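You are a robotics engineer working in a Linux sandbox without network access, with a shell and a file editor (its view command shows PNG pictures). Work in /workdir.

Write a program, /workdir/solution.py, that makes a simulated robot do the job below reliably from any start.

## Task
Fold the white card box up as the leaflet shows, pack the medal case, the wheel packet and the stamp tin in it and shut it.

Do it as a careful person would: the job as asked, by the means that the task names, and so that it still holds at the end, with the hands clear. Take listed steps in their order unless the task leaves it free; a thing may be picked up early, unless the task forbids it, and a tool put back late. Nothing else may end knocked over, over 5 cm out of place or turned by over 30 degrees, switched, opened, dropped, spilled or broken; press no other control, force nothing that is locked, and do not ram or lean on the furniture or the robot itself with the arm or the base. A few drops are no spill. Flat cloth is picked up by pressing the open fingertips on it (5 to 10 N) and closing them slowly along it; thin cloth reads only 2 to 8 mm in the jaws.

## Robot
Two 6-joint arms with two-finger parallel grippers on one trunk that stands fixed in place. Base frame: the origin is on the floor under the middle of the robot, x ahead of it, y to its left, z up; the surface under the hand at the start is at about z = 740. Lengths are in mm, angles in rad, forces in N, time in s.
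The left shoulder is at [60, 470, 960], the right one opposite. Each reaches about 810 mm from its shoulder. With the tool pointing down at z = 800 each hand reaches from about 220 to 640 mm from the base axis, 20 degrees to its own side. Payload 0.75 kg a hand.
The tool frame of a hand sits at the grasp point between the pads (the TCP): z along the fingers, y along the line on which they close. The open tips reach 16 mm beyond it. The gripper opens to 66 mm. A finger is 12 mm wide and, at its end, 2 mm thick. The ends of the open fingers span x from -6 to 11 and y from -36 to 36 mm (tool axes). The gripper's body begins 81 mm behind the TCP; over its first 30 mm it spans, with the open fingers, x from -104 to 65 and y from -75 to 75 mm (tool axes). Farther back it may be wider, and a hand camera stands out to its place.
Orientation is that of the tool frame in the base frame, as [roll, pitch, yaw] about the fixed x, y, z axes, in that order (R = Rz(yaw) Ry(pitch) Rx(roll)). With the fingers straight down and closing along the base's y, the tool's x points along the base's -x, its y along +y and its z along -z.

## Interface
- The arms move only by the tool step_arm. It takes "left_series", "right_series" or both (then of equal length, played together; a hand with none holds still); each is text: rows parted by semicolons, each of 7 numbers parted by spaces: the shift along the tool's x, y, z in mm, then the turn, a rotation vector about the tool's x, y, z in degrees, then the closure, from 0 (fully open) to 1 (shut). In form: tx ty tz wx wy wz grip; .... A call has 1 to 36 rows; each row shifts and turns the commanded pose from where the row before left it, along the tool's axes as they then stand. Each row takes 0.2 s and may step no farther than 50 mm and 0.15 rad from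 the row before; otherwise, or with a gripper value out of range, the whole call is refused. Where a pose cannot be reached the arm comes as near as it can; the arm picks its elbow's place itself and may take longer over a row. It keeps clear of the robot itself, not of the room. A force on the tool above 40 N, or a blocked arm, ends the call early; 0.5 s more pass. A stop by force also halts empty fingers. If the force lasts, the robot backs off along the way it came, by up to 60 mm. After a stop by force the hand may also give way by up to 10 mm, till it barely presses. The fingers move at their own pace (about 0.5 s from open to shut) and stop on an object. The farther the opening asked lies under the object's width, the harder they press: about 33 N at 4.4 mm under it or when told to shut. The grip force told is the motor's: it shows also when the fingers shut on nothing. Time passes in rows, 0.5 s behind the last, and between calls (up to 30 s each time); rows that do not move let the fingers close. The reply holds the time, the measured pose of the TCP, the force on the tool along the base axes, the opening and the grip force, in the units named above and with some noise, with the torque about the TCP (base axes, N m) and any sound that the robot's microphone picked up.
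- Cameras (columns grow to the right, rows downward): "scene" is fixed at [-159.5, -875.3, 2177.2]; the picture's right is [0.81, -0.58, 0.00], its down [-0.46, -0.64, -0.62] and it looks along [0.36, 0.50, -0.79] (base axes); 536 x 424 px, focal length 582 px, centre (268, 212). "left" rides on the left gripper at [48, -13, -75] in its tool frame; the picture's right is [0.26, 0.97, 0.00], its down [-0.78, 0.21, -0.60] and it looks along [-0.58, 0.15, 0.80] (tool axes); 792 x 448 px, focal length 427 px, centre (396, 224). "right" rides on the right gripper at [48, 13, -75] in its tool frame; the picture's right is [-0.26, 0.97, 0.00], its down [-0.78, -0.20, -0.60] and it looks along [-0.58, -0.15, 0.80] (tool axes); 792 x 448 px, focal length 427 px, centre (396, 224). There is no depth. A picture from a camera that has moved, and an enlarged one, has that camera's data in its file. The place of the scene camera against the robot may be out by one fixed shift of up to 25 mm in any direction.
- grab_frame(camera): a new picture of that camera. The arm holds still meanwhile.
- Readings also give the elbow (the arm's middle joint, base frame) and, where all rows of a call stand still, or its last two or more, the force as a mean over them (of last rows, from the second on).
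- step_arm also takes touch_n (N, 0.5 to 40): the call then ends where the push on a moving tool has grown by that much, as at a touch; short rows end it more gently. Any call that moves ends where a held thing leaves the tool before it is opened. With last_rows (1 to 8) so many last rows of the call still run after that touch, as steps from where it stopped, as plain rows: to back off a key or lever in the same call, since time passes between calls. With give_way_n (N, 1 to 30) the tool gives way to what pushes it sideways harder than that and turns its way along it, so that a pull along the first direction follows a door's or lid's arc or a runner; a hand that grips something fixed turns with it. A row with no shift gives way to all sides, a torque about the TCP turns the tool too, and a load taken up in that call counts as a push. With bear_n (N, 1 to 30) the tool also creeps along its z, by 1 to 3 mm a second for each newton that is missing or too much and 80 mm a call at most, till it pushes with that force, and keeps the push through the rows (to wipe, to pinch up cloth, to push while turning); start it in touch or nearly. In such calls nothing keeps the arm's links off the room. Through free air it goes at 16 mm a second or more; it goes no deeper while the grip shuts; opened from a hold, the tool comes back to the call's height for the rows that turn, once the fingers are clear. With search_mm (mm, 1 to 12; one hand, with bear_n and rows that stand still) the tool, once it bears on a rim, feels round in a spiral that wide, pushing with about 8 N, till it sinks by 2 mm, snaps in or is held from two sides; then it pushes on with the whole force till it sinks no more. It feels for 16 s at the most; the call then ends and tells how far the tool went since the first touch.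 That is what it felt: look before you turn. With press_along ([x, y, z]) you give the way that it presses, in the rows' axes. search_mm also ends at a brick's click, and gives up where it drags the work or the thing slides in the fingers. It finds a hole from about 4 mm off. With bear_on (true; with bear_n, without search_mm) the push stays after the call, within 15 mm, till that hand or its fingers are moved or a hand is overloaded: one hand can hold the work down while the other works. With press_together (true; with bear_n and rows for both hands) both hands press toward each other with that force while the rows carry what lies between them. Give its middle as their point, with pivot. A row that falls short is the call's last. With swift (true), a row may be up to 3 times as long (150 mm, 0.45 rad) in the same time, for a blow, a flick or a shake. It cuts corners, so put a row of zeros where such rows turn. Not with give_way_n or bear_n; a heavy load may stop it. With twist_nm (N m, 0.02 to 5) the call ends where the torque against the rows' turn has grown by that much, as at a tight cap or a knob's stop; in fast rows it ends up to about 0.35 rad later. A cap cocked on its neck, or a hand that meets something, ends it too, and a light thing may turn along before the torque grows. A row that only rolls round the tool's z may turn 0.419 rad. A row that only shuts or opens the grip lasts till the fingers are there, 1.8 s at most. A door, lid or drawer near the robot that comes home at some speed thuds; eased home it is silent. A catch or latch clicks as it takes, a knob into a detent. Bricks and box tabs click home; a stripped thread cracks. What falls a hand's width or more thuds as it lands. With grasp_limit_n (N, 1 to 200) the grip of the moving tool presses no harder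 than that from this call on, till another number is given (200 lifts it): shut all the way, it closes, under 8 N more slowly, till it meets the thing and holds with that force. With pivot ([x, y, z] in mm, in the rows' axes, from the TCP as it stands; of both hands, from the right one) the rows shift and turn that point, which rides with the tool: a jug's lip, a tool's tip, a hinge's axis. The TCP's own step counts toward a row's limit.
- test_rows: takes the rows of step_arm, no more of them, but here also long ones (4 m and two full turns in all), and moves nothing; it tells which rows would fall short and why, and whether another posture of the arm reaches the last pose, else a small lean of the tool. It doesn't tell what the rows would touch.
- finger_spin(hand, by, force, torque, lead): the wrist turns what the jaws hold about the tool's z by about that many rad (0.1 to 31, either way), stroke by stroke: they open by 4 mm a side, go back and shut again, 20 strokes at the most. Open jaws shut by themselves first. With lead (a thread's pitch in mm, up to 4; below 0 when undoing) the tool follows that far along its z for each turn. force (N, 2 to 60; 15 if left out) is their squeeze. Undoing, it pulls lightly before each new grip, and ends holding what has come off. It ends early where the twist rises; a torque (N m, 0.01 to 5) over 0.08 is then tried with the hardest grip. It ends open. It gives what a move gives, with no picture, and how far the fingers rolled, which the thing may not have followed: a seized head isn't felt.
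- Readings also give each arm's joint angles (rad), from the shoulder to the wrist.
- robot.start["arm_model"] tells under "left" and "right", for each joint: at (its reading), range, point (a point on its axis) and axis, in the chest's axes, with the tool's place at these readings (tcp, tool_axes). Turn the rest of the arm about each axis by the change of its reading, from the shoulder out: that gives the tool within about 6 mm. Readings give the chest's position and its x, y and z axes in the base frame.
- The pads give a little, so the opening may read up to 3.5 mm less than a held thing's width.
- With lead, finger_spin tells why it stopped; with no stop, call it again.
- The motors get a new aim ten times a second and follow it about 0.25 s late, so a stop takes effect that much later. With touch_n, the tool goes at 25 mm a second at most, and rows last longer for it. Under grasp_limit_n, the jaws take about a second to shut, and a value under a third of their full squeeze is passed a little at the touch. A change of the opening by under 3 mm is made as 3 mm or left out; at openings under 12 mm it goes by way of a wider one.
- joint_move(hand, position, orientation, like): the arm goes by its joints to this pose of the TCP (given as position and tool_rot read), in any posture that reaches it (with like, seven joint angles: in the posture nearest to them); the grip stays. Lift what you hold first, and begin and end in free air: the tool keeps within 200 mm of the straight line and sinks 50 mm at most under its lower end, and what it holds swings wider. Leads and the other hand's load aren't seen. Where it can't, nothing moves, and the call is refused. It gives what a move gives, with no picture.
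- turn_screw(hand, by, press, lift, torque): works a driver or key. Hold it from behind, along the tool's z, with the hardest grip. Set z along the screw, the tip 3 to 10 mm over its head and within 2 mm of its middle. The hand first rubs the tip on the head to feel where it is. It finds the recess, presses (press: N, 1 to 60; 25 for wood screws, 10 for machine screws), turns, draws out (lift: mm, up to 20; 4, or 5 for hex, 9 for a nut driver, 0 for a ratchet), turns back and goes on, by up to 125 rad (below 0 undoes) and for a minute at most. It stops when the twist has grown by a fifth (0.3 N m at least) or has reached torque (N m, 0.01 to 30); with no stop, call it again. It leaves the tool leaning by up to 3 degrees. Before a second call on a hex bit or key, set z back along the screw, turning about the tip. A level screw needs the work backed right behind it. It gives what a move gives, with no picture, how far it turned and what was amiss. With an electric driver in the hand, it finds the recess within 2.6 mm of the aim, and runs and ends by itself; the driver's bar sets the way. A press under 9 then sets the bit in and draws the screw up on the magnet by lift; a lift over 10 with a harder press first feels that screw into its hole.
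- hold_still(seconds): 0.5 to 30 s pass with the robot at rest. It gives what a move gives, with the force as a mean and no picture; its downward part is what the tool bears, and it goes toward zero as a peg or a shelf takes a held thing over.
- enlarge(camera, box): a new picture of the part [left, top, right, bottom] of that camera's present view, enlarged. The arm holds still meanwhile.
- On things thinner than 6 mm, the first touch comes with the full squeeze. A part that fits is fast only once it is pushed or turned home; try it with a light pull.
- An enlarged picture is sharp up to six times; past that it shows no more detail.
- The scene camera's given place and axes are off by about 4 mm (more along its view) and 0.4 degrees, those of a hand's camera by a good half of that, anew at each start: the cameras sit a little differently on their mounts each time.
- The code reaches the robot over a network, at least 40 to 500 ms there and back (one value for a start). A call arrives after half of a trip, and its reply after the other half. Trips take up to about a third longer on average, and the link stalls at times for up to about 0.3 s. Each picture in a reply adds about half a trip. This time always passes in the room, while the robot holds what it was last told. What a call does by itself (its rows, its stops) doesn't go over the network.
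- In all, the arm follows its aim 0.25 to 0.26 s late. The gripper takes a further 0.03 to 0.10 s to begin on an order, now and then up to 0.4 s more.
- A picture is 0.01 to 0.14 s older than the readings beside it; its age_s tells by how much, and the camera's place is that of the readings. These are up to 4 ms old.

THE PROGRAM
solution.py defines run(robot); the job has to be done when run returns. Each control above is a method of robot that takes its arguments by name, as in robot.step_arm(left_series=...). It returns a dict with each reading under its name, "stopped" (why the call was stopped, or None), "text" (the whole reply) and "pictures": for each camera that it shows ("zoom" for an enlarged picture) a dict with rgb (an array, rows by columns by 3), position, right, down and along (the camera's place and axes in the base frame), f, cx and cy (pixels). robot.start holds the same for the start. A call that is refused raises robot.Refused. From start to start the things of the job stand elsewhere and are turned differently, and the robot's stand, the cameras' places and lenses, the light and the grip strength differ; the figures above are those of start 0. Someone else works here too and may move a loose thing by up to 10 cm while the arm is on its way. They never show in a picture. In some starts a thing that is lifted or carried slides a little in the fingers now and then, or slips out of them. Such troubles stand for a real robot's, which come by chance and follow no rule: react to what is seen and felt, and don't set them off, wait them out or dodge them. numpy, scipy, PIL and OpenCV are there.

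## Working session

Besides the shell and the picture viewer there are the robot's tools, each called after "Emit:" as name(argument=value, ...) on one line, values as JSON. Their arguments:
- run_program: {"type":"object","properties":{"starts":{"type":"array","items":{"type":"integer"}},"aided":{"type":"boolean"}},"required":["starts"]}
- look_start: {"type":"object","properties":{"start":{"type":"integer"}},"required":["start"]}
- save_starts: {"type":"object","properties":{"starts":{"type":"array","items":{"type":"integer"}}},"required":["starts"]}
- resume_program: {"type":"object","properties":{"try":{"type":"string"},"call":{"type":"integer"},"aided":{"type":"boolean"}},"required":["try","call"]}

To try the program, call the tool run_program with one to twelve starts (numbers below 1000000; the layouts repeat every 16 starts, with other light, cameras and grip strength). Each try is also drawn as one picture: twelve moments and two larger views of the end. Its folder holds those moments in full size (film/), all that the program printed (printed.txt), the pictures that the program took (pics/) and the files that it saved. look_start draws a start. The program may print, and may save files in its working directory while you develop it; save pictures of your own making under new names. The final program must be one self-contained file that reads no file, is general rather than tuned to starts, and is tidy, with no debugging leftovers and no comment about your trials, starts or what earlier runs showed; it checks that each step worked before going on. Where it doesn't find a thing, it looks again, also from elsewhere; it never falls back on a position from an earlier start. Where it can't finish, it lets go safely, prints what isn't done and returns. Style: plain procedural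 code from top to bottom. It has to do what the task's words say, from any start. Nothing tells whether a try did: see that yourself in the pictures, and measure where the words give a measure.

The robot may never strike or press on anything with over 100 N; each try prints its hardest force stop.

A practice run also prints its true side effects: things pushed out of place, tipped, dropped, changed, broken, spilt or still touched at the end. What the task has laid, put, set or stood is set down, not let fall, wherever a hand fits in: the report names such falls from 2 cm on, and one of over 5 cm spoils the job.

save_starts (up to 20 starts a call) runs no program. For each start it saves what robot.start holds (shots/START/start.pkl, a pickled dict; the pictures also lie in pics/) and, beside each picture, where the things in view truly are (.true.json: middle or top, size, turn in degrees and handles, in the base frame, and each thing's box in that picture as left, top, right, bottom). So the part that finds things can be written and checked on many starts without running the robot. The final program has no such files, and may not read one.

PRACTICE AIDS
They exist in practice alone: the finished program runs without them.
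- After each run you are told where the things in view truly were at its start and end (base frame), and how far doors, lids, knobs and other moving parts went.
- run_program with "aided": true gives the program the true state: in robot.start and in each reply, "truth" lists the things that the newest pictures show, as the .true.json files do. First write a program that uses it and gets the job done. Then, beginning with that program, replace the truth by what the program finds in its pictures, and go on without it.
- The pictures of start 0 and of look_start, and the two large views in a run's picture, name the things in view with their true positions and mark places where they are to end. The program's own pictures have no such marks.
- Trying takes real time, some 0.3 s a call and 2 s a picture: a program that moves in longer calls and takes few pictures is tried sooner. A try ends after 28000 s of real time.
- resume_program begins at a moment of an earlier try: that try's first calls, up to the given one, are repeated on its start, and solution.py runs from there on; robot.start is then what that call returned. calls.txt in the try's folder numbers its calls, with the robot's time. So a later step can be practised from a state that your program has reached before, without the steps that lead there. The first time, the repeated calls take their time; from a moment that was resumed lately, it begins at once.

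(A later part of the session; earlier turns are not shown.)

```bash
cd /workdir/runs; for s in 1 3 4 7; do echo "=== $s"; cat 076_start$s/brief.txt | cut -c1-220; done
```

```text
=== 1
  (stamp tin off [ 3. -1. -3.])#1 clear_way t=227   (wheel packet off [3. 6. 0.])#2 lift the lid off the table t=299   > x=512 y=25 yaw=9 unseen be+
  > x=509 y=-49 unseen be+
  > x=498 y=5 unseen be+
  > y=-34 unseen be+
 [c15 from inf, 9 plans 180s]   !stop t=494 stopped in row 4 (left hand): the force on the tool passed its limit at 40 N (the readings are from after the 
Trying to lift the lid off the table: stopped in row 4 (left hand): the force on the tool passed its limit at 40 N (the readings are from after the stop); the commanded pose is now the measured one.
  >  unseen be+
  > x=495 y=-73 unseen be+
 [c10 from 18, 3 plans 34s]  > l=29 unseen be+
#3 shift_box t=646   > x=407 y=-50 yaw=-0 unseen be+
#4 raise the side walls t=674  [c5]  > l=18 T=16 unseen fe+ fe- f
  > s+=81 l=23 T=0 unseen be+
#5 raise the side walls t=772  [c7]  > l=17 T=15 unseen fe+ fe- f
  > s-=81 b=-4 l=22 T=0 y=-47 unseen be+
#6 fold the ears in t=864   > yaw=12 unseen be+
 [c5 from 24, 13 plans 24s]  > s+=78 fe+=95 x=409 y=-50 unseen be+
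#7 fold the ears in t=978  [c5]  > s-=78 fe-=95 unseen be+
#8 fold the ears in t=1069  [c9]  > s-=82 fe-=84 be+=90 x=405 unseen be+
#9 fold the ears in t=1153  [c17 from 15, 33 plans 7s]  > s-=77 fe+=83 be-=94 y=-53 unseen be+
#10 set the side walls upright t=1236  [c4]  > s+=82 unseen be+
#11 set the side walls upright t=1298  [c4]  > s-=82 y=-50 unseen be+
#12 crease the front wall t=1359  [c5]  > be+=98 l=16 T=15 unseen fe+ fe- f
  > fe+=87 f=37 t=4 i=59 l=7 T=0 unseen be+
#13 lock the front wall t=1485  [c6]  > fe+=90 fe-=89 be-=89 f=52 t=27 i=80 b=-0 x=409 y=-43 yaw=15 unseen be+
 [c7]   !stop t=1603 stopped in row 1 (left hand): the force on the tool passed its limit at 40 N (the readings are from after the 
Trying to lock the front wall: stopped in row 1 (left hand): the force on the tool passed its limit at 40 N (the readings are from after the stop); the commanded pose is now the measured one.
  > be-=94 x=414 y=-36 unseen be+
#14 fold the wings up t=1630  [c6]  > s-=76 l=32 y=-39 unseen be+
 [c4]  > w+=64 unseen be+
#15 fold the wings up t=1783   > l=29 x=406 y=-15 yaw=-0 unseen be+
 [c5 from inf, 5 plans 36s]  > w-=64 unseen be+
#16 fold the flap t=1882  [c1]  > l=25 fl=62 unseen be+
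#17 fold the wings in t=1956   > x=390 y=-116 yaw=13 unseen be+
 [c9 from inf, 56 plans 44s]  > l=17 w+=93 unseen be+
#18 fold the wings in t=2072   > x=432 y=-120 yaw=-0 unseen be+
 [c7 from 17, 26 plans 43s]  > w+=88 unseen be+
 [c6]  > f=50 w-=89 unseen be+
#19 raise the back wall t=2253   > x=416 y=20 yaw=-11 unseen be+
 [c10 from inf, 38 plans 29s]  > b=30 l=24 fl=51 unseen be+
 [c12]  > l=21 unseen be+
 [c39 from 22, 100 plans 2s]  > b=36 fl=47 unseen be+
#20 shift_box t=2537   > l=24 x=412 y=-49 yaw=0 unseen be+
#21 pack the wheel packet t=2565 #22 pack the stamp tin t=2615   (stamp tin off [-2. -2.  9.])  (stamp tin off [20. -0. -1.])  (stamp tin off [-2. -0. -3.])  (stamp tin off [ 0. -1.  7.])#23 pack the medal case t=3193   
#24 shut the lid t=3251 Trying to shut the lid: the right hand cannot reach [403.   8. 841.].
  >  unseen be+ be-
    ~~~~~~^^^^^^^^^^^^^^^^^^^^^^^^^^^^^^^^^^^^^^^^^^^^^^^^^^^^^^^^^^^^^^^^^^^^^^^^^^^^^^^^^^^^^^^^^^^
  File "solution.py", line 1874, in g
    try: return fn(*a,**k)
                ~~^^^^^^^^
  File "solution.py", line 1774, in insist
    raise Failure('could not %s' % what)
<run_path>.Failure: could not shut the lid

end t=3262 real 4434
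=== 3
  (stamp tin off [2. 0. 5.])#1 clear_way t=212 #2 lift the lid off the table t=269  [c2]  > l=32 x=440 y=-100 yaw=-5 unseen be+
#3 shift_box t=346   > x=408 y=-50 yaw=-0 unseen be+
#4 raise the side walls t=370  [c5]  > l=18 T=16 unseen fe+ fe- f
  > s+=82 l=23 T=0 unseen be+
#5 raise the side walls t=460  [c7]  > l=17 T=15 unseen fe+ fe- f
  > s-=82 b=-4 l=21 T=0 y=-47 unseen be+
#6 fold the ears in t=545   > x=412 yaw=12 unseen be+
 [c5 from 17, 13 plans 25s]  > s+=78 fe+=94 y=-50 unseen be+
#7 fold the ears in t=649  [c5]  > s-=79 fe-=94 unseen be+
#8 fold the ears in t=734  [c8]  > s-=82 fe-=87 be+=90 y=-53 unseen be+
#9 fold the ears in t=812  [c9]  > s-=78 be-=95 unseen be+
#10 set the side walls upright t=901  [c5]  > s+=82 unseen be+
#11 set the side walls upright t=958  [c4]  > s-=82 unseen be+
#12 crease the front wall t=1014  [c5]  > be+=95 l=15 T=14 unseen fe+ fe- f
  > f=39 t=5 i=56 l=10 T=0 unseen be+
#13 lock the front wall t=1130  [c4]  > fe+=90 fe-=90 f=52 t=26 i=81 b=-0 y=-42 unseen be+
 [c4]   !stop t=1232 stopped in row 1 (right hand): the held thing left the tool; the commanded pose is now the measured one
  > be-=88 y=-35 unseen be+
#14 fold the wings up t=1258  [c4]Trying to fold the wings up: the fingers do not hold the wing.
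  >  unseen be+
 [c4]Trying to fold the wings up: the fingers do not hold the wing.
  >  unseen be+
 [c4]Trying to fold the wings up: the fingers do not hold the wing.
  >  unseen be+
 [c8]  > s-=76 be-=95 l=32 unseen be+
    ~~~~~~^^^^^^^^^^^^^^^^^^^^^^^^^^^^^^^^^^^^^^^^^^^^^^^^^^^^^^^^^^^^^^^^^^^^^^^^^^^^^^^^^^^^^^
  File "solution.py", line 1874, in g
    try: return fn(*a,**k)
                ~~^^^^^^^^
  File "solution.py", line 1774, in insist
    raise Failure('could not %s' % what)
<run_path>.Failure: could not fold the wings up

end t=1456 real 1719
=== 4
  (stamp tin off [ 2.  0. -4.])  (medal case off [ 5.  2. -2.])#1 clear_way t=213   (medal case off [-2.  0. -4.])#2 lift the lid off the table t=267    !stop t=277 stopped in row 11 (left hand): the force on the tool pa
 [c2 from inf, 2 plans 10s]Trying to lift the lid off the table: stopped in row 11 (left hand): the force on the tool passed its limit at 53 N (the readings are from after the stop); the commanded pose is now the measure
  > x=410 y=26 yaw=28 unseen be+
   !stop t=305 stopped in row 10 (left hand): the force on the tool passed its limit at 49 N (the readings are from after the
 [c4 from inf, 2 plans 11s]Trying to lift the lid off the table: stopped in row 10 (left hand): the force on the tool passed its limit at 49 N (the readings are from after the stop); the commanded pose is now the measure
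  >  unseen be+
   !stop t=333 stopped in row 11 (left hand): the force on the tool passed its limit at 43 N (the readings are from after the
 [c2 from inf, 2 plans 16s]Trying to lift the lid off the table: stopped in row 11 (left hand): the force on the tool passed its limit at 43 N (the readings are from after the stop); the commanded pose is now the measure
  >  unseen be+
   !stop t=360 stopped in row 10 (left hand): the force on the tool passed its limit at 51 N (the readings are from after the
 [c4 from inf, 2 plans 14s]Trying to lift the lid off the table: stopped in row 10 (left hand): the force on the tool passed its limit at 51 N (the readings are from after the stop); the commanded pose is now the measure
  >  unseen be+
    ~~~~~~^^^^^^^^^^^^^^^^^^^^^^^^^^^^^^^^^^^^^^^^^^^^^^^^^^^^^^^^^^^^^^^^^^^^^
  File "solution.py", line 1874, in g
    try: return fn(*a,**k)
                ~~^^^^^^^^
  File "solution.py", line 1774, in insist
    raise Failure('could not %s' % what)
<run_path>.Failure: could not lift the lid off the table

end t=375 real 389
=== 7
  (stamp tin off [9. 0. 3.])  (medal case off [4. 2. 1.])#1 clear_way t=166   (wheel packet off [3. 7. 0.])#2 lift the lid off the table t=198  [c9]  > l=32 x=415 y=3 yaw=-165 unseen be-
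#3 shift_box t=277   > y=48 yaw=180 unseen be-
#4 raise the side walls t=303  [c6]  > l=18 T=16 unseen fe+ fe- f
  > s+=82 l=23 T=0 unseen s- fe- be-
#5 raise the side walls t=390  [c6]  > l=17 T=15 unseen fe- f
  > s-=82 b=-4 l=22 T=0 y=45 unseen be-
#6 fold the ears in t=483  [c5]  > s+=79 fe+=97 x=418 unseen be-
#7 fold the ears in t=571   > x=413 y=50 yaw=168 unseen be-
 [c5 from 16, 12 plans 26s]  > s-=79 fe-=92 unseen be-
#8 fold the ears in t=680  [c7]  > be+=90 unseen be-
#9 fold the ears in t=766  [c11]  > s+=82 fe+=83 be-=90 y=54 unseen be-
#11 set the side walls upright t=841  [c6]  > s-=82 unseen be-
#12 crease the front wall t=902  [c5]  > l=16 T=14 unseen fe+ fe- f
  > fe+=86 f=40 i=59 l=11 T=0 unseen be-
#13 lock the front wall t=1025  [c3]   !stop t=1060 stopped in row 4 (left hand): the held thing left the tool; the commanded pose is now the measured one
   !stop t=1063 stopped in row 4 (left hand): the held thing left the tool; the commanded pose is now the measured one
  > fe+=90 f=52 t=24 i=81 y=48 unseen be-
 [c4]   !stop t=1135 stopped in row 1 (left hand): the held thing left the tool; the commanded pose is now the measured one
   !stop t=1136 stopped in row 1 (left hand): the held thing left the tool; the commanded pose is now the measured one
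  > t=29 b=-0 x=408 y=44 unseen be-
#14 fold the wings up t=1163   > fl=6 x=424 y=51 yaw=-178 unseen be-
 [c10 from inf, 13 plans 30s]   !stop t=1221 stopped in row 7 (right hand): the force on the tool passed its limit at 46 N (the readings are from after the
Trying to fold the wings up: stopped in row 7 (right hand): the force on the tool passed its limit at 46 N (the readings are from after the stop); the commanded pose is now the measured one.
  >  unseen be-
 [c12]   !stop t=1265 stopped in row 7 (right hand): the force on the tool passed its limit at 50 N (the readings are from after the
Trying to fold the wings up: stopped in row 7 (right hand): the force on the tool passed its limit at 50 N (the readings are from after the stop); the commanded pose is now the measured one.
  >  unseen be-
 [cinf from 13, 15 plans 1s]   !stop t=1310 stopped in row 7 (right hand): the force on the tool passed its limit at 58 N (the readings are from after the
Trying to fold the wings up: stopped in row 7 (right hand): the force on the tool passed its limit at 58 N (the readings are from after the stop); the commanded pose is now the measured one.
  >  unseen be-
 [c22 from 13, 14 plans 1s]   !stop t=1355 stopped in row 7 (right hand): the force on the tool passed its limit at 45 N (the readings are from after the
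Trying to fold the wings up: stopped in row 7 (right hand): the force on the tool passed its limit at 45 N (the readings are from after the stop); the commanded pose is now the measured one.
  >  unseen be-
    ~~~~~~^^^^^^^^^^^^^^^^^^^^^^^^^^^^^^^^^^^^^^^^^^^^^^^^^^^^^^^^^^^^^^^^^^^^^^^^^^^^^^^^^^^^^^
  File "solution.py", line 1874, in g
    try: return fn(*a,**k)
                ~~^^^^^^^^
  File "solution.py", line 1774, in insist
    raise Failure('could not %s' % what)
<run_path>.Failure: could not fold the wings up

end t=1380 real 1567
```

```bash
cd /workdir/tool; cat > br.sh <<'EOF'
#!/bin/bash
# br.sh RUN starts...
r=$1; shift
for s in "$@"; do echo "=== $s"; cat /workdir/runs/${r}_start$s/brief.txt | grep -vE '^ +(~|File|try:|raise)' | sed -E 's/ unseen.*//; s/\(the readings.*//; s/the force on the tool passed its limit at/F/; s/; the commanded pose.*//; s/stopped in //; s/, [0-9]+ plans [0-9]+s//' | tr -d '\n' | sed -E 's/#/\n#/g; s/ +/ /g' | cut -c1-${W:-420}; echo; done
EOF
chmod +x br.sh; ./br.sh 076 8 9 10 12
```

```text
=== 8
 (stamp tin off [-1. -1. 5.])
#1 clear_way t=152 (medal case off [-4. -0. -2.])
#2 lift the lid off the table t=221 > x=456 y=-69 yaw=-13 [c3 from inf] > l=31
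#3 shift_box t=338 > x=414 y=-49 yaw=0
#4 raise the side walls t=366 [c6] > l=18 T=16 > s+=82 l=23 T=0
#5 raise the side walls t=459 [c6] > l=17 T=15 > s-=82 b=-4 l=22 T=0
#6 fold the ears in t=547 > yaw=12 [c5 from 17] > s+=79 fe+=94
#7 fold the ears in t=656 [c5] > s-=79 fe-=95
#8 fold the ears in t=744 [c9] > s-=82 fe-=85 be+=90 y=-52
#9 fold the ears in t=824 [c11] > s-=78 be-=92
#10 set the side walls upright t=904 [c4] > s+=82
#11 set the side walls upright t=963 [c4] > s-=82
#12 crease the front wall t=1021 [c5] > be+=95 l=16 T=15 > fe-=88 f=44 t=14 i=43 l=10 T=0
#13 lock the front wall t=1144 [c3] !stop t=1176 row 3 (right hand): the held thing left the tool !stop t=1216 row 11 (right hand): F 40 N Trying to lock the front wall: row 11 (right hand): F 40 N > f=48 i=68 b=1 l=15 x=409 y=-46 yaw=9 [c2] > fe+=88 f=52 t=30 i=75 y=-39
#14 fold the wings up t=1307 [c4] > w+=64
#15 fold the wings up t=1370 > x=403 y=-15 yaw=-1 [c5 from 38] > w-=63
#16 fold the flap t=1465 [c1] > fl=62
#17 fold the wings in t=1537 > x=386 y=-86 [c7 from inf] > l=10 w+=90
#18 fold the wings in t=1647 > x=432 y=-121 [c6 from 38] > w+=85 w-=73 [c6] > w-=100
#19 raise the back wall t=1830 > x=411 y=19 yaw=-12 [c8 from inf] > b=27 l=19 fl=51 [c10] > b=35 y=22
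#20 shift_box t=2018 > x=413 y=-49 yaw=0
#21 pack the wheel packet t=2044 (wheel packet off [-4. 0. 1.]) !stop t=2069 row 10 (left hand): the held thing left the toolTrying to pack the wheel packet: row 10 (left hand): the held thing left the tool > (wheel packet off [-5. -1. 2.]) (wheel packet off [-5. -0. 0.])
#22 pack the stamp tin t=2138 
#23 pack the medal case t=2178 (medal case off [-4. -1. -1.]) > f=47
#24 shut the lid t=2225 > fe+=94 fe-=95 b=90 l=90 fl=61 x=438 y=-183 yaw=-13end t=2316 real 2870

=== 9
 (medal case off [4. 4. 3.])
#1 clear_way t=196 Trying to put the wheel packet aside: the wheel packet does not stay in its place. > x=386 y=57 yaw=-157Trying to put the wheel packet aside: the wheel packet does not stay in its place. > 
#2 lift the lid off the table t=382 [c11] > l=20 [c8] > l=34
#3 shift_box t=524 Trying to put the wheel packet aside: the wheel packet does not stay in its place. > Trying to put the wheel packet aside: the wheel packet does not stay in its place. > > x=411 y=46 yaw=-180
#4 raise the side walls t=709 [c7] > l=17 T=16 > s+=81 b=-4 l=23 T=0
#5 raise the side walls t=793 [c5] > l=16 T=14 > s-=81 l=20 T=0 x=408
#6 fold the ears in t=882 [c5] > fe+=96
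#7 fold the ears in t=967 > y=49 yaw=168 [c5 from 18] > s-=78 fe-=94
#8 fold the ears in t=1082 [c7] > s+=78 be+=92
#9 fold the ears in t=1161 Trying to put the wheel packet aside: the wheel packet does not stay in its place. > Trying to put the wheel packet aside: the wheel packet does not stay in its place. > > yaw=-179 [c6 from 14] > be-=90
#10 set the side walls upright t=1431 [c4] > s+=82
#11 set the side walls upright t=1486 [c5] > s+=75
#12 crease the front wall t=1539 Trying to put the wheel packet aside: the wheel packet does not stay in its place. > Trying to put the wheel packet aside: the wheel packet does not stay in its place. > > y=84 [c3 from 14] > be-=92 l=13 T=12 > f=34 i=65 l=10 T=0
#13 lock the front wall t=1860 [c3] > s+=81 s-=81 fe+=89 fe-=88 be+=80 f=52 t=28 i=74 [c3] !stop t=1957 row 3 (left hand): the held thing left the tool !stop t=1958 row 1 (left hand): the held thing left the tool !stop t=1961 row 1 (left hand): the held thing left the tool !stop t=1962 row 1 (left hand): the held thing left the tool > be+=92 b=-0 y=80 yaw=180
#14 fold the wings up t=1989 [c10] > l=17 w+=63 x=411 y=77
#15 fold the wings up t=2056 [c6] > w-=64
#16 fold the flap t=2116 [c6] > fl=62 yaw=-180
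#17 fold the wings in t=2184 Trying to put the wheel packet aside: the wheel packet does not stay in its place. > Trying to put the wheel packet aside: the wheel packet does not stay in its place. > > x=435 y=116 [c6 from 22] > l=10 w+=72 [c6] > w+=99 yaw=180
#18 fold the wings in t=2519 [c10 from 15] > w-=72 yaw=-179Trying to put the wheel packet aside: the wheel packet does not stay in its place. > Trying to put the wheel packet aside: the wheel packet does not stay in its place. > > x=389 y=119 yaw=180 [c6 from inf] > l=6 w-=93
#19 raise the back wall t=2864 > x=408 y=-19 yaw=-168 [c7 from inf] > b=35 l=15 fl=51
#20 shift_box t=2968 > x=412 y=51 yaw=179
#21 pack the wheel packet t=2991 Trying to pack the wheel packet: the wheel packet does not stay in its place. > Trying to pack the wheel packet: the wheel packet does not stay in its place. > Trying to pack the wheel packet: the wheel packet does not stay in its place. > Trying to pack the wheel packet: the wheel packet does not stay in its place. > <run_path>.Failure: could not pack the wheel packetend t=3325 real 

=== 10
 (stamp tin off [ 4. -1. 1.]) (medal case off [-4. 4. -1.])
#1 clear_way t=149 
#2 lift the lid off the table t=176 [c3] > l=32 x=336 y=-174 yaw=9
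#3 shift_box t=249 > x=381 y=-17 yaw=-12
#4 raise the side walls t=276 [c8] > l=18 T=17 > s+=82 l=23 T=0
#5 raise the side walls t=363 > x=364 y=20 yaw=12 [c6 from inf] > l=17 T=15 > s-=81 b=-4 l=22 T=0
#6 fold the ears in t=469 > x=376 y=45 yaw=-1 [c8 from 26] > s+=77 fe+=94 y=42
#7 fold the ears in t=604 [c5] > s-=78 fe-=95
#8 fold the ears in t=688 > x=382 y=-13 yaw=-12 [c6 from 36] > be+=90
#9 fold the ears in t=786 [c7] > be-=95
#10 set the side walls upright t=860 [c5] > s+=66 s-=73
#11 set the side walls upright t=920 [c12] > s-=82 fe+=76 x=387 y=-16
#12 crease the front wall t=975 > x=361 y=-48 [c4 from inf] > be+=96 l=16 T=14 > fe+=82 f=38 i=61 l=10 T=0
#13 lock the front wall t=1111 [cinf from inf]Trying to lock the front wall: the hands cannot get at the card. > [cinf from inf]Trying to lock the front wall: the hands cannot get at the card. > 
#14 fold the wings up t=1117 [c3] !stop t=1140 row 4 (left hand): F 40 N Trying to fold the wings up: row 4 (left hand): F 40 N > s-=71 l=7 y=-51 [c3] > s+=82 fe+=88 l=32 x=369 y=-70 yaw=-9 [c9] > b=-0 w+=63
#15 fold the wings up t=1292 [c5] > w-=63
#16 fold the flap t=1354 [c1] > l=25 fl=61
#17 fold the wings in t=1420 > x=338 y=-82 yaw=0 [c8 from inf] > l=16 w+=91
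#18 fold the wings in t=1523 > x=357 y=-117 yaw=-13 [cinf from 61] > l=14 w+=66 w-=92 x=365 yaw=-10
#19 raise the back wall t=1651 > x=389 y=19 [c5 from inf] > b=32 l=20 fl=51
#20 pack the wheel packet t=1749 (wheel packet off [4. 2. 1.])Trying to pack the wheel packet: the wheel packet does not stay in its place. > (wheel packet off [3. 3. 1.])Trying to pack the wheel packet: the wheel packet does not stay in its place. > Trying to pack the wheel packet: the wheel packet does not stay in its place. > (wheel packet off [3. 3. 2.])Trying to pack the wheel packet: the wheel packet does not s

=== 12
 (medal case off [-2. 2. -8.])
#1 clear_way t=143 Trying to put the wheel packet aside: the wheel packet does not stay in its place. > x=360 y=-123Trying to put the wheel packet aside: the wheel packet does not stay in its place. > 
#2 lift the lid off the table t=291 [c3] > l=31
#3 shift_box t=370 Trying to put the wheel packet aside: the wheel packet does not stay in its place. > Trying to put the wheel packet aside: the wheel packet does not stay in its place. > > x=382 y=-51 yaw=-12
#4 raise the side walls t=545 [c6] > b=-3 l=17 fl=24 T=15 x=387 y=-56 > s+=81 l=21 fl=8 T=0 x=383
#5 raise the side walls t=632 Trying to put the wheel packet aside: there is no room for the wheel packet. > Trying to put the wheel packet aside: there is no room for the wheel packet. > (stamp tin off [-3. 1. -0.]) > x=386 y=-154 yaw=-0 [c7 from inf] > l=15 T=13 > s-=82 l=19 T=0
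#6 fold the ears in t=780 > fl=11 x=357 y=-87 > y=-84 [c17 from 17] > s+=78 s-=77 fe+=94
#7 fold the ears in t=907 [c8] > fe-=94 y=-87
#8 fold the ears in t=978 [c10] > s-=82 fe-=83 be+=90
#9 fold the ears in t=1054 Trying to put the wheel packet aside: the wheel packet does not stay in its place. > Trying to put the wheel packet aside: the wheel packet does not stay in its place. > > x=378 y=-13 yaw=-13 [c9 from 15] > s+=70 s-=78 be-=93
#10 set the side walls upright t=1306 [c4] > s+=82
#11 set the side walls upright t=1359 (wheel packet off [1. 2. 6.]) (wheel packet off [-2. 4. 22.]) (wheel packet off [1. 2. 6.]) (wheel packet off [ 1. 4. 10.]) (wheel packet off [1. 4. 7.]) (wheel packet off [1. 3. 6.])Trying to put the wheel packet aside: the wheel packet does not stay in its place. > (wheel packet off [1. 4. 6.]) (wheel packet off [-0. 4. 10.])Trying to put the wheel packet aside: the wheel packe
#12 crease the front wall t=2284 [c11] > be+=95 l=13 fl=30 T=11 > f=36 t=7 i=57 l=10 fl=14 T=0
#13 lock the front wall t=2400 [c5] !stop t=2431 row 4 (right hand): the held thing left the tool !stop t=2437 row 3 (right hand): the held thing left the tool > s+=82 fe+=89 fe-=90 f=52 t=28 i=74 x=392 y=-42 [c5] !stop t=2498 row 1 (right hand): the held thing left the tool > b=-0 y=-37
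#14 fold the wings up t=2522 Trying to put the wheel packet aside: there is no room for the wheel packet. > (wheel packet off [-0. 3. 6.])Trying to put the wheel packet aside: the fingers do not hold the wheel packet. > fl=20 y=-34 > x=365 y=-71 yaw=4 > x=358 y=-52 yaw=0 [c5 from 17]Trying to fold the wings up: the fingers do not hold the wing. > [c5]Trying to fold the wings up: the fingers do not hold the wing. > [c
```

```bash
cd /workdir/runs; awk '/^#12 /,/^#14 /' 076_start3/log.txt | cut -c1-170 | head -90
```

```text
#12 crease the front wall t=1014 
 [c5]
    1016 l[-1 192 110] e[-1 -4 3] 55.8 |
    1019 l[-1 192 60] e[0 -5 4] 55.8 |
    1024 l[-1 192 3] e[0 -2 0] 55.8 | l=15 b=-2 T=14
    1025 r[-44 -192 251] e[0 0 2] 66.0 |
  > be+=95 l=15 T=14 unseen fe+ fe- f
    1032 r[-15 -223 117] e[0 -1 -1] 59.8 |
    1033 r[-10 -204 86] e[1 -1 0] 59.8 |
    1036 r[2 -158 72] e[-1 1 -1] 59.8 |
    1037 r[2 -158 72] e[0 1 -2] 2.0 | i=2 t=2
    1040 r[2 -149 41] e[0 0 1] 2.0 | i=33 l=3 t=15 f=12 T=0
    1044 l[-1 191 113] e[2 -3 1] 55.8 | l=10 b=0
    1048 l[-2 107 111] e[3 -2 0] 55.8 |
    1051 l[-2 107 15] e[3 0 1] 55.8 |
    1053 l[-2 107 4] e[4 -3 0] 55.8 |
    1057 r[2 -116 33] e[1 -6 -1] 1.7 | i=102 f=6
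    1084 l[-2 107 4] e[4 -4 0] 55.8 | i=103
    1087 r[2 -80 77] e[2 2 0] 2.0 | i=48 t=6 f=75
    1110 r[2 -119 64] e[0 0 0] 1.7 | i=55 f=40
    1111 l[-2 107 4] e[4 -4 0] 55.8 |
    1113 r[2 -119 64] e[0 -2 -1] 29.9 |
    1116 r[-16 -107 131] e[-2 0 -1] 29.9 |
    1120 l[-2 107 114] e[3 -1 -1] 55.8 |
    1125 l[-44 272 251] e[1 -2 0] 66.0 |
    1129 r[-44 -192 251] e[-2 1 0] 66.0 | b=-1
  > f=39 t=5 i=56 l=10 T=0 unseen be+
#13 lock the front wall t=1130 
 [c4]
    1134 l[0 33 116] e[4 2 -2] 55.8 |
    1137 l[0 33 20] e[3 -2 5] 55.4 |
    1139 l[0 33 9] e[3 -8 14] 53.0 | be+=100 be-=99 s+=88 s-=87
    1144 r[3 -126 115] e[-2 1 -2] 66.0 |
    1148 r[4 -96 45] e[-2 2 -2] 66.0 | f=38
    1150 r[3 -88 52] e[1 -1 2] 66.0 | f=45
    1151 r[3 -83 56] e[1 -2 1] 66.0 | f=53
    1152 r[3 -77 60] e[1 -1 1] 66.0 | f=63
    1154 r[4 -71 62] e[1 -2 0] 66.0 | f=71
    1155 r[4 -66 61] e[1 -1 2] 66.0 | f=82 fe-=89
    1156 r[4 -62 59] e[-1 0 -2] 66.0 | f=87
    1157 r[3 -63 53] e[0 1 -1] 66.0 | i=58 f=90
    1159 r[3 -64 45] e[-3 7 2] 54.4 | i=69 be+=104 be-=104 s+=92 s-=92 dy=7
    1160 r[3 -63 41] e[-3 7 2] 51.3 | t=9 i=78
    1162 r[3 -62 37] e[-2 5 3] 48.6 | i=90
    1164 r[3 -63 32] e[-2 4 0] 42.8 | t=13 i=106
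    1165 r[3 -65 27] e[-1 4 0] 37.1 | i=118 f=85
    1167 r[4 -67 24] e[-1 6 2] 32.0 | i=127 t=9 f=88
    1168 r[4 -67 24] e[-1 2 1] 17.3 | i=138 t=18 f=91 fe+=91 be+=106 be-=106 dy=10
    1172 r[4 -75 20] e[-1 7 4] 28.9 | t=14
    1174 r[3 -79 17] e[-1 12 5] 28.9 | t=19
    1175 r[3 -79 17] e[-2 9 5] 16.0 | i=131 t=38
    1178 r[4 -77 17] e[-2 7 5] 8.2 | i=123 t=56
    1180 r[4 -75 20] e[-2 7 7] 28.2 | t=38 i=115 f=88
    1182 r[4 -75 100] e[0 -1 2] 34.3 | i=81 t=26 f=52
    1187 l[0 33 119] e[0 3 -5] 55.8 | be+=95 be-=95 s+=82 s-=82
    1190 l[-44 272 251] e[-2 -2 -3] 66.0 |
    1194 r[-44 -192 251] e[0 -2 0] 66.0 |
  > fe+=90 fe-=90 f=52 t=26 i=81 b=-0 y=-42 unseen be+
 [c4]
    1198 l[0 33 116] e[1 5 -6] 55.8 | dy=0
    1201 l[0 33 20] e[1 -1 5] 55.1 | be-=92 s+=88 l=12 dx=2
    1204 l[0 33 9] e[4 -10 13] 53.0 | be+=104 be-=101 s+=91 s-=90
    1208 r[3 -121 123] e[-2 -1 -1] 66.0 |
    1213 r[3 -91 53] e[0 -1 0] 66.0 | dy=2
    1214 r[3 -83 56] e[-2 1 -3] 66.0 |
    1215 r[3 -77 60] e[0 1 0] 66.0 | f=67
    1217 r[3 -71 62] e[0 0 0] 66.0 | f=74
    1218 r[3 -66 61] e[0 0 2] 66.0 | f=83
    1219 r[3 -62 59] e[0 -1 1] 66.0 | f=87
    1220 r[4 -63 53] e[-1 1 -1] 66.0 | f=90
    1222 r[4 -64 45] e[1 0 0] 54.1 | f=88 be+=107 be-=103
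    1223 r[3 -63 41] e[1 -1 1] 51.3 | f=83
    1225 r[3 -62 37] e[1 -1 1] 46.2 | s-=92 dy=4
    1227 r[4 -63 32] e[1 1 2] 44.2 | i=88 f=86
    1229 r[3 -65 27] e[2 2 2] 36.4 | i=97 t=30 f=90
    1230 r[3 -67 24] e[1 1 2] 29.9 | i=107 t=34 be+=109
   !stop t=1232 stopped in row 1 (right hand): the held thing left the tool; the commanded pose is now the measured one
    1233 r[3 -67 24] e[3 -4 0] 13.9 | i=128 t=39 be+=94 be-=96 dy=5
    1236 r[3 -75 20] e[4 7 14] 28.6 | t=32 i=107 f=85 be+=92 be-=94 dx=4
    1238 r[4 -79 17] e[5 8 13] 31.3 | t=36 i=115 f=88
    1239 r[4 -79 17] e[5 6 14] 11.9 | t=45 i=128 f=91
    1242 r[3 -77 17] e[5 5 15] 8.2 | t=53 i=124
    1243 r[3 -75 20] e[6 6 18] 26.2 | t=34 i=104 f=84
    1246 r[3 -75 100] e[5 2 15] 34.0 | i=81 t=27 f=52
    1250 l[0 33 119] e[2 3 4] 55.8 | be-=88 be+=89 s-=82 s+=82
    1253 l[-44 272 251] e[-5 1 0] 66.0 |
    1257 r[-44 -192 251] e[1 0 12] 66.0 |
  > be-=88 y=-35 unseen be+
#14 fold the wings up t=1258 
```

```bash
cd /workdir/runs; awk '/^#5 /,/^#6 /' 076_start3/log.txt | cut -c1-170 | sed -n 7,22p;  awk '/^#10 /,/^#12 /' 076_start10/log.txt | cut -c1-170 ; awk '/^#2 /,/^Try/' 076_start4/log.txt | cut -c1-170 ; awk '/^#14 /,/^Try/' 076_start7/log.txt | cut -c1-170 | tail -9;  awk '/^#2 /,/^Try/' 076_start1/log.txt | cut -c1-170 | tail -9
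```

```text
  > l=17 T=15 unseen fe+ fe- f
    479 r[-123 -175 113] e[1 3 1] 59.8 |
    481 r[-120 -157 82] e[3 2 1] 59.8 |
    483 r[-114 -110 66] e[0 0 -1] 59.8 |
    484 r[-114 -110 66] e[1 0 -2] 1.7 | fe-=5
    496 r[-64 -95 108] e[-4 -1 -2] 2.7 | l=20 fe-=-1 f=-5 i=-2 b=1 be-=-4 T=20 s-=138
    525 r[-89 -100 100] e[0 -1 -2] 1.7 | b=-5 f=-2 be-=-1 T=18 s-=84
    526 r[-89 -100 100] e[0 -1 -2] 29.9 | l=16 T=13 s-=82
    529 r[-90 -163 129] e[-2 -2 -2] 29.9 |
    533 l[-2 190 113] e[2 0 0] 55.8 | l=21 b=-2 T=0
    536 l[-44 272 251] e[2 -2 1] 66.0 | b=-4
    544 r[-44 -192 251] e[3 -6 -2] 66.0 |
  > s-=82 b=-4 l=21 T=0 y=-47 unseen be+
#6 fold the ears in t=545 
#10 set the side walls upright t=860 
 [c5]
    870 l[-29 43 111] e[-2 1 -2] 55.6 |
    873 l[-29 43 15] e[-1 1 0] 55.6 |
    875 l[-29 43 4] e[-1 1 0] 55.6 | s-=73 dy=-2
    878 r[142 -40 97] e[-1 -1 -3] 0.0 |
    880 r[142 -40 37] e[-1 -1 -2] 0.0 |
    885 r[98 -40 42] e[-1 1 3] 0.0 | s+=92
    903 r[160 -40 79] e[-1 1 -1] 0.0 | s+=66
    907 l[-29 43 114] e[-2 -1 -1] 55.6 |
    916 l[-44 272 251] e[-1 -3 0] 65.7 |
    918 r[-44 -192 251] e[3 1 -1] 65.7 |
  > s+=66 s-=73 unseen be+
#11 set the side walls upright t=920 
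 [c12]
    927 r[29 -44 111] e[0 -1 0] 55.6 | dy=-0
    930 r[29 -44 15] e[1 -1 1] 55.6 | fe+=85
    932 r[29 -44 4] e[2 1 -1] 55.6 | fe+=73 s+=58
    935 l[-136 40 98] e[-5 -1 -4] 0.0 |
    937 l[-136 40 38] e[-4 -3 -2] 0.0 |
    943 l[-91 40 42] e[-3 4 -2] 0.0 | s-=92 dx=3
    960 l[-154 40 78] e[2 1 0] 0.0 | s-=82
    964 r[29 -44 114] e[-1 -1 -1] 55.6 | fe+=76 s+=66
    967 l[-44 272 251] e[3 1 2] 66.0 |
    974 r[-44 -192 251] e[-2 0 -2] 65.7 | l=24
  > s-=82 fe+=76 x=387 y=-16 unseen be+
#12 crease the front wall t=975 
#2 lift the lid off the table t=267 
    269 r[-295 -382 254] e[2 0 0] 65.9 |
    272 l[36 350 80] e[1 0 3] 0.0 |
    274 l[36 350 12] e[1 0 1] 0.0 |
   !stop t=277 stopped in row 11 (left hand): the force on the tool passed its limit at 53 N (the readings are from after the
    277 l[38 348 0] e[0 0 0] 0.0 |
 [c2 from inf, 2 plans 10s]
Trying to lift the lid off the table: stopped in row 11 (left hand): the force on the tool passed its limit at 53 N (the readings are from after the stop); the commanded 
 [c10 from inf, 13 plans 30s]
    1205 l[-4 8 112] e[0 0 0] 55.9 | dx=0 dyaw=-0
    1208 l[-4 8 16] e[-3 0 2] 55.9 |
    1211 l[-4 8 5] e[-1 -1 -1] 55.9 | b=-0
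    1217 r[120 300 89] e[0 2 1] 59.9 |
    1219 r[116 285 52] e[1 1 0] 59.9 |
   !stop t=1221 stopped in row 7 (right hand): the force on the tool passed its limit at 46 N (the readings are from after the
    1221 r[105 255 26] e[0 0 0] 59.1 |
Trying to fold the wings up: stopped in row 7 (right hand): the force on the tool passed its limit at 46 N (the readings are from after the stop); the commanded pose is n
    473 l[-95 266 92] e[2 0 -1] 30.0 |
    476 l[-95 266 14] e[0 0 1] 30.0 |
    484 r[-33 110 111] e[1 0 1] 55.9 |
    487 r[-33 110 15] e[0 0 1] 55.9 |
    490 r[-33 110 4] e[1 1 0] 55.9 | dx=1
    492 l[-95 266 2] e[-3 3 0] 30.3 |
   !stop t=494 stopped in row 4 (left hand): the force on the tool passed its limit at 40 N (the readings are from after the 
    494 l[-96 266 2] e[0 0 0] 25.9 r[-31 109 5] e[0 0 0] 55.9 |
Trying to lift the lid off the table: stopped in row 4 (left hand): the force on the tool passed its limit at 40 N (the readings are from after the stop); the commanded p
```

```bash
cd /workdir/runs; awk '/^#21 /,/^#23 /' 076_start1/log.txt | cut -c1-150 | head -24;  awk '/^#21 /,/^#22 /' 076_start8/log.txt | cut -c1-150 | head -14; awk '/^#24 /,/^end/' 076_start8/log.txt | cut -c1-170
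```

```text
#21 pack the wheel packet t=2565 
    2570 r[-84 -401 254] e[0 7 1] 65.9 | dx=0
    2575 l[-89 590 105] e[-2 0 1] 65.9 |
    2577 l[-89 590 41] e[-1 0 2] 65.9 |
    2581 l[-90 590 5] e[-2 -1 -2] 65.9 |
    2584 l[-90 590 5] e[-2 0 -2] 39.2 |
    2588 l[-90 590 21] e[-1 -2 -2] 39.2 |
    2603 l[-3 41 69] e[7 4 -7] 39.2 | b=72 l=53 be-=111 fl=59 s-=78 dx=-36 dy=-64 dyaw=-2
    2606 l[3 41 69] e[-1 2 -4] 39.2 | b=70 l=51 be-=96 dx=-38 dy=-75
    2608 l[3 41 18] e[-1 -2 -1] 39.2 | be-=94 w-=88 dy=-107 dyaw=-0
    2610 l[3 41 8] e[-1 1 0] 39.2 | l=27 b=39 dx=-36 dy=-191
    2612 l[3 41 8] e[-1 0 0] 46.2 |
    2615 l[3 41 83] e[-3 -2 2] 46.2 | l=30 b=44 dy=-197
#22 pack the stamp tin t=2615 
    2625 l[-80 499 254] e[-6 -5 0] 65.9 | f=48
    2627 r[33 -392 106] e[-2 6 2] 65.9 | b=37
    2630 r[33 -392 42] e[-1 5 1] 65.9 |
    2634 r[29 -392 6] e[1 0 1] 65.9 | l=26
    2636 r[29 -392 6] e[-1 -1 -1] 45.5 |
    2640 r[29 -392 22] e[-2 -1 -1] 45.5 |
    2650 r[-30 -19 54] e[11 -2 2] 45.5 | f=58 b=77 l=40 T=10 dx=-117 dy=58 dyaw=73
    2653 r[-39 -19 54] e[3 -4 1] 45.5 | l=37 be-=109 T=8 dx=-130 dy=60 dyaw=72
    2655 r[-39 -19 19] e[2 -5 -1] 45.1 | fe-=92 f=66 i=77 be-=119 T=0 b=80 dx=-139 dy=64
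    2657 r[-39 -19 9] e[-4 4 -1] 45.1 | l=43 s+=79 be-=111 b=73 dx=-146 dy=74 dyaw=77
#21 pack the wheel packet t=2044 
    2049 r[-86 -400 254] e[-1 5 1] 65.7 | dx=0
    2053 l[206 562 107] e[1 2 1] 65.8 |
    2056 l[206 562 43] e[0 1 1] 65.8 |
  (wheel packet off [-4. 0. 1.])
    2059 l[200 561 7] e[0 -2 0] 65.8 |
    2062 l[200 561 7] e[0 -2 -1] 39.2 |
    2065 l[200 561 23] e[-1 -2 -2] 39.2 |
   !stop t=2069 stopped in row 10 (left hand): the held thing left the tool; the commanded pose is now the measured one
    2069 l[205 471 24] e[0 0 0] 18.4 |
Trying to pack the wheel packet: stopped in row 10 (left hand): the held thing left the tool; the commanded pose is now the measured one.
    2070 l[205 471 24] e[0 0 0] 40.4 |
    2073 l[197 474 58] e[6 -2 13] 40.4 |
    2075 l[188 477 106] e[3 -1 11] 40.4 |
#24 shut the lid t=2225 
    2231 r[4 -132 90] e[1 -2 1] 0.0 |
    2234 r[3 -94 42] e[6 -3 5] 0.0 | i=83 t=34 f=40 fe+=81 dx=3 dy=10
    2235 r[4 -85 42] e[1 0 -1] 0.0 | i=86 f=29 fe+=77 s+=84 dx=-0 dy=30
    2241 l[3 268 68] e[8 7 6] 66.0 | i=88 w-=103 fe+=83 fl=70 l=35 b=0 dx=25 dyaw=-15
    2245 l[4 178 33] e[8 4 2] 66.0 | s-=78 fl=61 w-=110 fe-=95 i=78 f=45 l=14 fe+=94 t=31 s+=77 dy=-93 dyaw=-12
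    2250 l[3 114 70] e[-6 -6 4] 66.0 | w-=100 l=18 fl=56 i=81 f=47 t=33 b=8 dy=-98
    2253 l[4 74 67] e[2 9 -10] 66.0 r[4 -85 42] e[0 2 -2] 0.0 | l=25 fe-=98 fl=71 fe+=97 b=2 dx=29 dyaw=-15
    2255 l[3 61 54] e[11 11 0] 66.0 | s-=80 l=37 fe-=105 fl=76 f=53 b=-0 t=35 s+=81 dx=31 dy=-105 dyaw=-16
    2258 l[4 61 54] e[-5 -1 0] 66.0 r[3 -110 56] e[-4 1 -4] 0.0 | l=29 fe-=95 i=75 f=49 fl=79 t=30 b=5 fe+=94 dx=30 dy=-121 dyaw=-14
    2259 l[4 59 49] e[-7 0 -8] 66.0 | l=26 fl=84 dy=-131
    2263 l[4 59 49] e[-15 -8 -8] 66.0 r[4 -72 56] e[-10 9 -3] 0.0 | w-=95 dx=31 dy=-137 dyaw=-11
    2264 l[3 57 40] e[-12 -8 -3] 66.0 | w-=98 l=32 b=-0 fl=86 dy=-139
    2267 l[4 57 40] e[-12 -8 -3] 66.0 r[3 -97 70] e[-4 1 -4] 0.0 |
    2268 l[4 57 31] e[-6 -8 4] 66.1 | w-=108 dx=26 dyaw=-13
    2296 l[4 104 95] e[-7 -5 -4] 66.0 r[4 -131 119] e[-5 1 -5] 0.0 | w-=100 fl=61 l=20 b=10 dx=23 dy=-133
    2301 l[-44 272 251] e[-4 -2 -3] 66.0 |
    2306 r[-44 -192 251] e[-4 0 -3] 65.7 |
  > fe+=94 fe-=95 b=90 l=90 fl=61 x=438 y=-183 yaw=-13 unseen b l w+
    2312 l[-251 592 254] e[-2 -4 -1] 66.0 | dx=0 dy=-0 dyaw=-0
    2316 r[-44 -284 254] e[-4 2 -1] 65.7 |
end t=2316 real 2870
```

```bash
cd /workdir/tool; cat > t2.py <<'EOF'
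from diag import *
import lib
state.update(pickle.load(open('/workdir/runs/076_start1/state_21.pkl','rb')))
print(state['box'],{k:round(v) for k,v in state['folds'].items()})
R,o=box_frame(state['box']); n='wheel packet'; goal=np.append(o+R@vec(*SLOTS[n],CARD),state['box'][2])
c,h,(grip,end),_=plan_good(n,goal); print(c,h,grip,end)
st=state['goods'].pop(n)
def mv(h,*poses,**k):
    for p in poses: print(((tips(p)-o)@R).round(),why(h,p,[card_shape({})]),p[1][:,2])
lib.move=mv; carry_good(h,n,grip,st,end)
state.update(pickle.load(open('/workdir/runs/076_start10/state_13.pkl','rb')))
print(state['box'],state['leaflet'][0][1],len(work_places()))
shapes = [card_shape({'front': 90, 'top': 90, 'inner': 90}, NAMES)]
for b in work_places()[:40:3]:
    state['box']=b; print(b*[1,1,57],[why('right',p,shapes) for p in [front_pad(28, 40, 0), tuck_pose(-25, 26), astride(-79, 17, -14, 30)]])
EOF
python3 t2.py; cat > t3.py <<'EOF'
from vis import *
ims=[]
for s in (1,3,4,5,7,8,9,10,12,15):
    d=pickle.load(open('/workdir/runs/076_start%d/survey.pkl'%s,'rb')); state.update(pickle.load(open('/workdir/runs/076_start%d/state_1.pkl'%s,'rb')))
    V=[unslim(v) for v in d['views']]
    m=np.ascontiguousarray(np.stack([table_map(V,[v['rgb'][...,c] for v in V]) for c in range(3)],-1))
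    px=lambda p:(int((p[1]+760)/4),int((p[0]-60)/4))
    for p in state['table']: m[px(p)[::-1]]=(0,0,0)
    for Q,t,lo,hi in state['leaflet']: cv2.line(m,px(t+Q@Y*208),px(t-Q@Y*208),(255,0,255),1)
    W=work_places(); r=rim(W[0]); cv2.polylines(m,[np.array([px(p) for p in np.vstack([r[:5],r[:4:-1]])])],True,(0,0,255))
    m=np.ascontiguousarray(m[::-1,::-1]); cv2.putText(m,'%d n=%d v=%d'%(s,len(W),len(V)),(5,195),0,.5,(0,255,0)); ims.append(m)
ims+=[ims[0]*0]*2
out(np.vstack([np.hstack(ims[k:k+3]) for k in range(0,12,3)]))
EOF
python3 t3.py
```

```text
[412.33 -49.05   0.  ] {'side+': 81, 'side-': 76, 'front ear+': 88, 'front ear-': 90, 'back ear+': 98, 'back ear-': 93, 'front': 49, 'top': 27, 'inner': 80, 'back': 34, 'lid': 24, 'wing+': 87, 'wing-': 89, 'flap': 47, 'tilt': 0}
7.734781778041331 left (np.float64(0.0), -20) [412.15  -8.05 743.     3.15]
[-89. 590.  21.] 0 [-0.34 -0.   -0.94]
[-67. 578.  21.] 0 [-0.32  0.03 -0.95]
[-46. 564.  29.] 0 [-0.29  0.06 -0.95]
[-26. 548.  29.] 0 [-0.26  0.09 -0.96]
[ -6. 529.  29.] 0 [-0.23  0.12 -0.96]
[ 11. 508.  28.] 0 [-0.2   0.14 -0.97]
[ 28. 485.  28.] 0 [-0.16  0.16 -0.97]
[ 42. 459.  28.] 0 [-0.12  0.18 -0.98]
[ 54. 432.  28.] 0 [-0.09  0.19 -0.98]
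[ 64. 403.  28.] 0 [-0.05  0.2  -0.98]
[ 72. 373.  84.] 0 [-0.    0.2  -0.98]
[ 77. 342. 124.] 0 [ 0.04  0.2  -0.98]
[ 80. 309. 124.] 0 [ 0.08  0.19 -0.98]
[ 80. 276. 196.] 0 [ 0.12  0.18 -0.98]
[ 77. 242. 196.] 0 [ 0.15  0.17 -0.97]
[ 71. 207. 196.] 0 [ 0.19  0.15 -0.97]
[ 62. 173. 197.] 1 [ 0.23  0.13 -0.97]
[ 50. 139. 189.] 1 [ 0.26  0.1  -0.96]
[ 35. 106. 189.] 1 [ 0.29  0.07 -0.95]
[ 18.  73. 165.] 1 [ 0.32  0.04 -0.95]
[-3. 41. 69.] 1 [ 0.34  0.   -0.94]
[360.39 -49.21  -0.2 ] [560. -80. 743.] 77
[385.   -15.   -11.94] ['3', '2', '0']
[385.  55.   0.] ['1', '0', '--']
[410.    55.   -11.94] ['2', '1', '--']
[385.    55.   -11.94] ['3', '3', '22']
[360.    20.   -11.94] ['4', '3', '1']
[410.    20.   -23.88] ['5', '11', '9']
[335. -50.   0.] ['2', '1', '0']
[335. -85.   0.] ['2', '1', '0']
[360.    55.   -11.94] ['4', '5', '11']
[385.    90.   -11.94] ['3', '5', '--']
[335.   -50.    11.94] ['0', '0', '0']
[360.   -15.   -23.88] ['6', '8', '0']
[335.   -15.   -11.94] ['4', '3', '0']
[360.  90.   0.] ['1', '0', '--']
```

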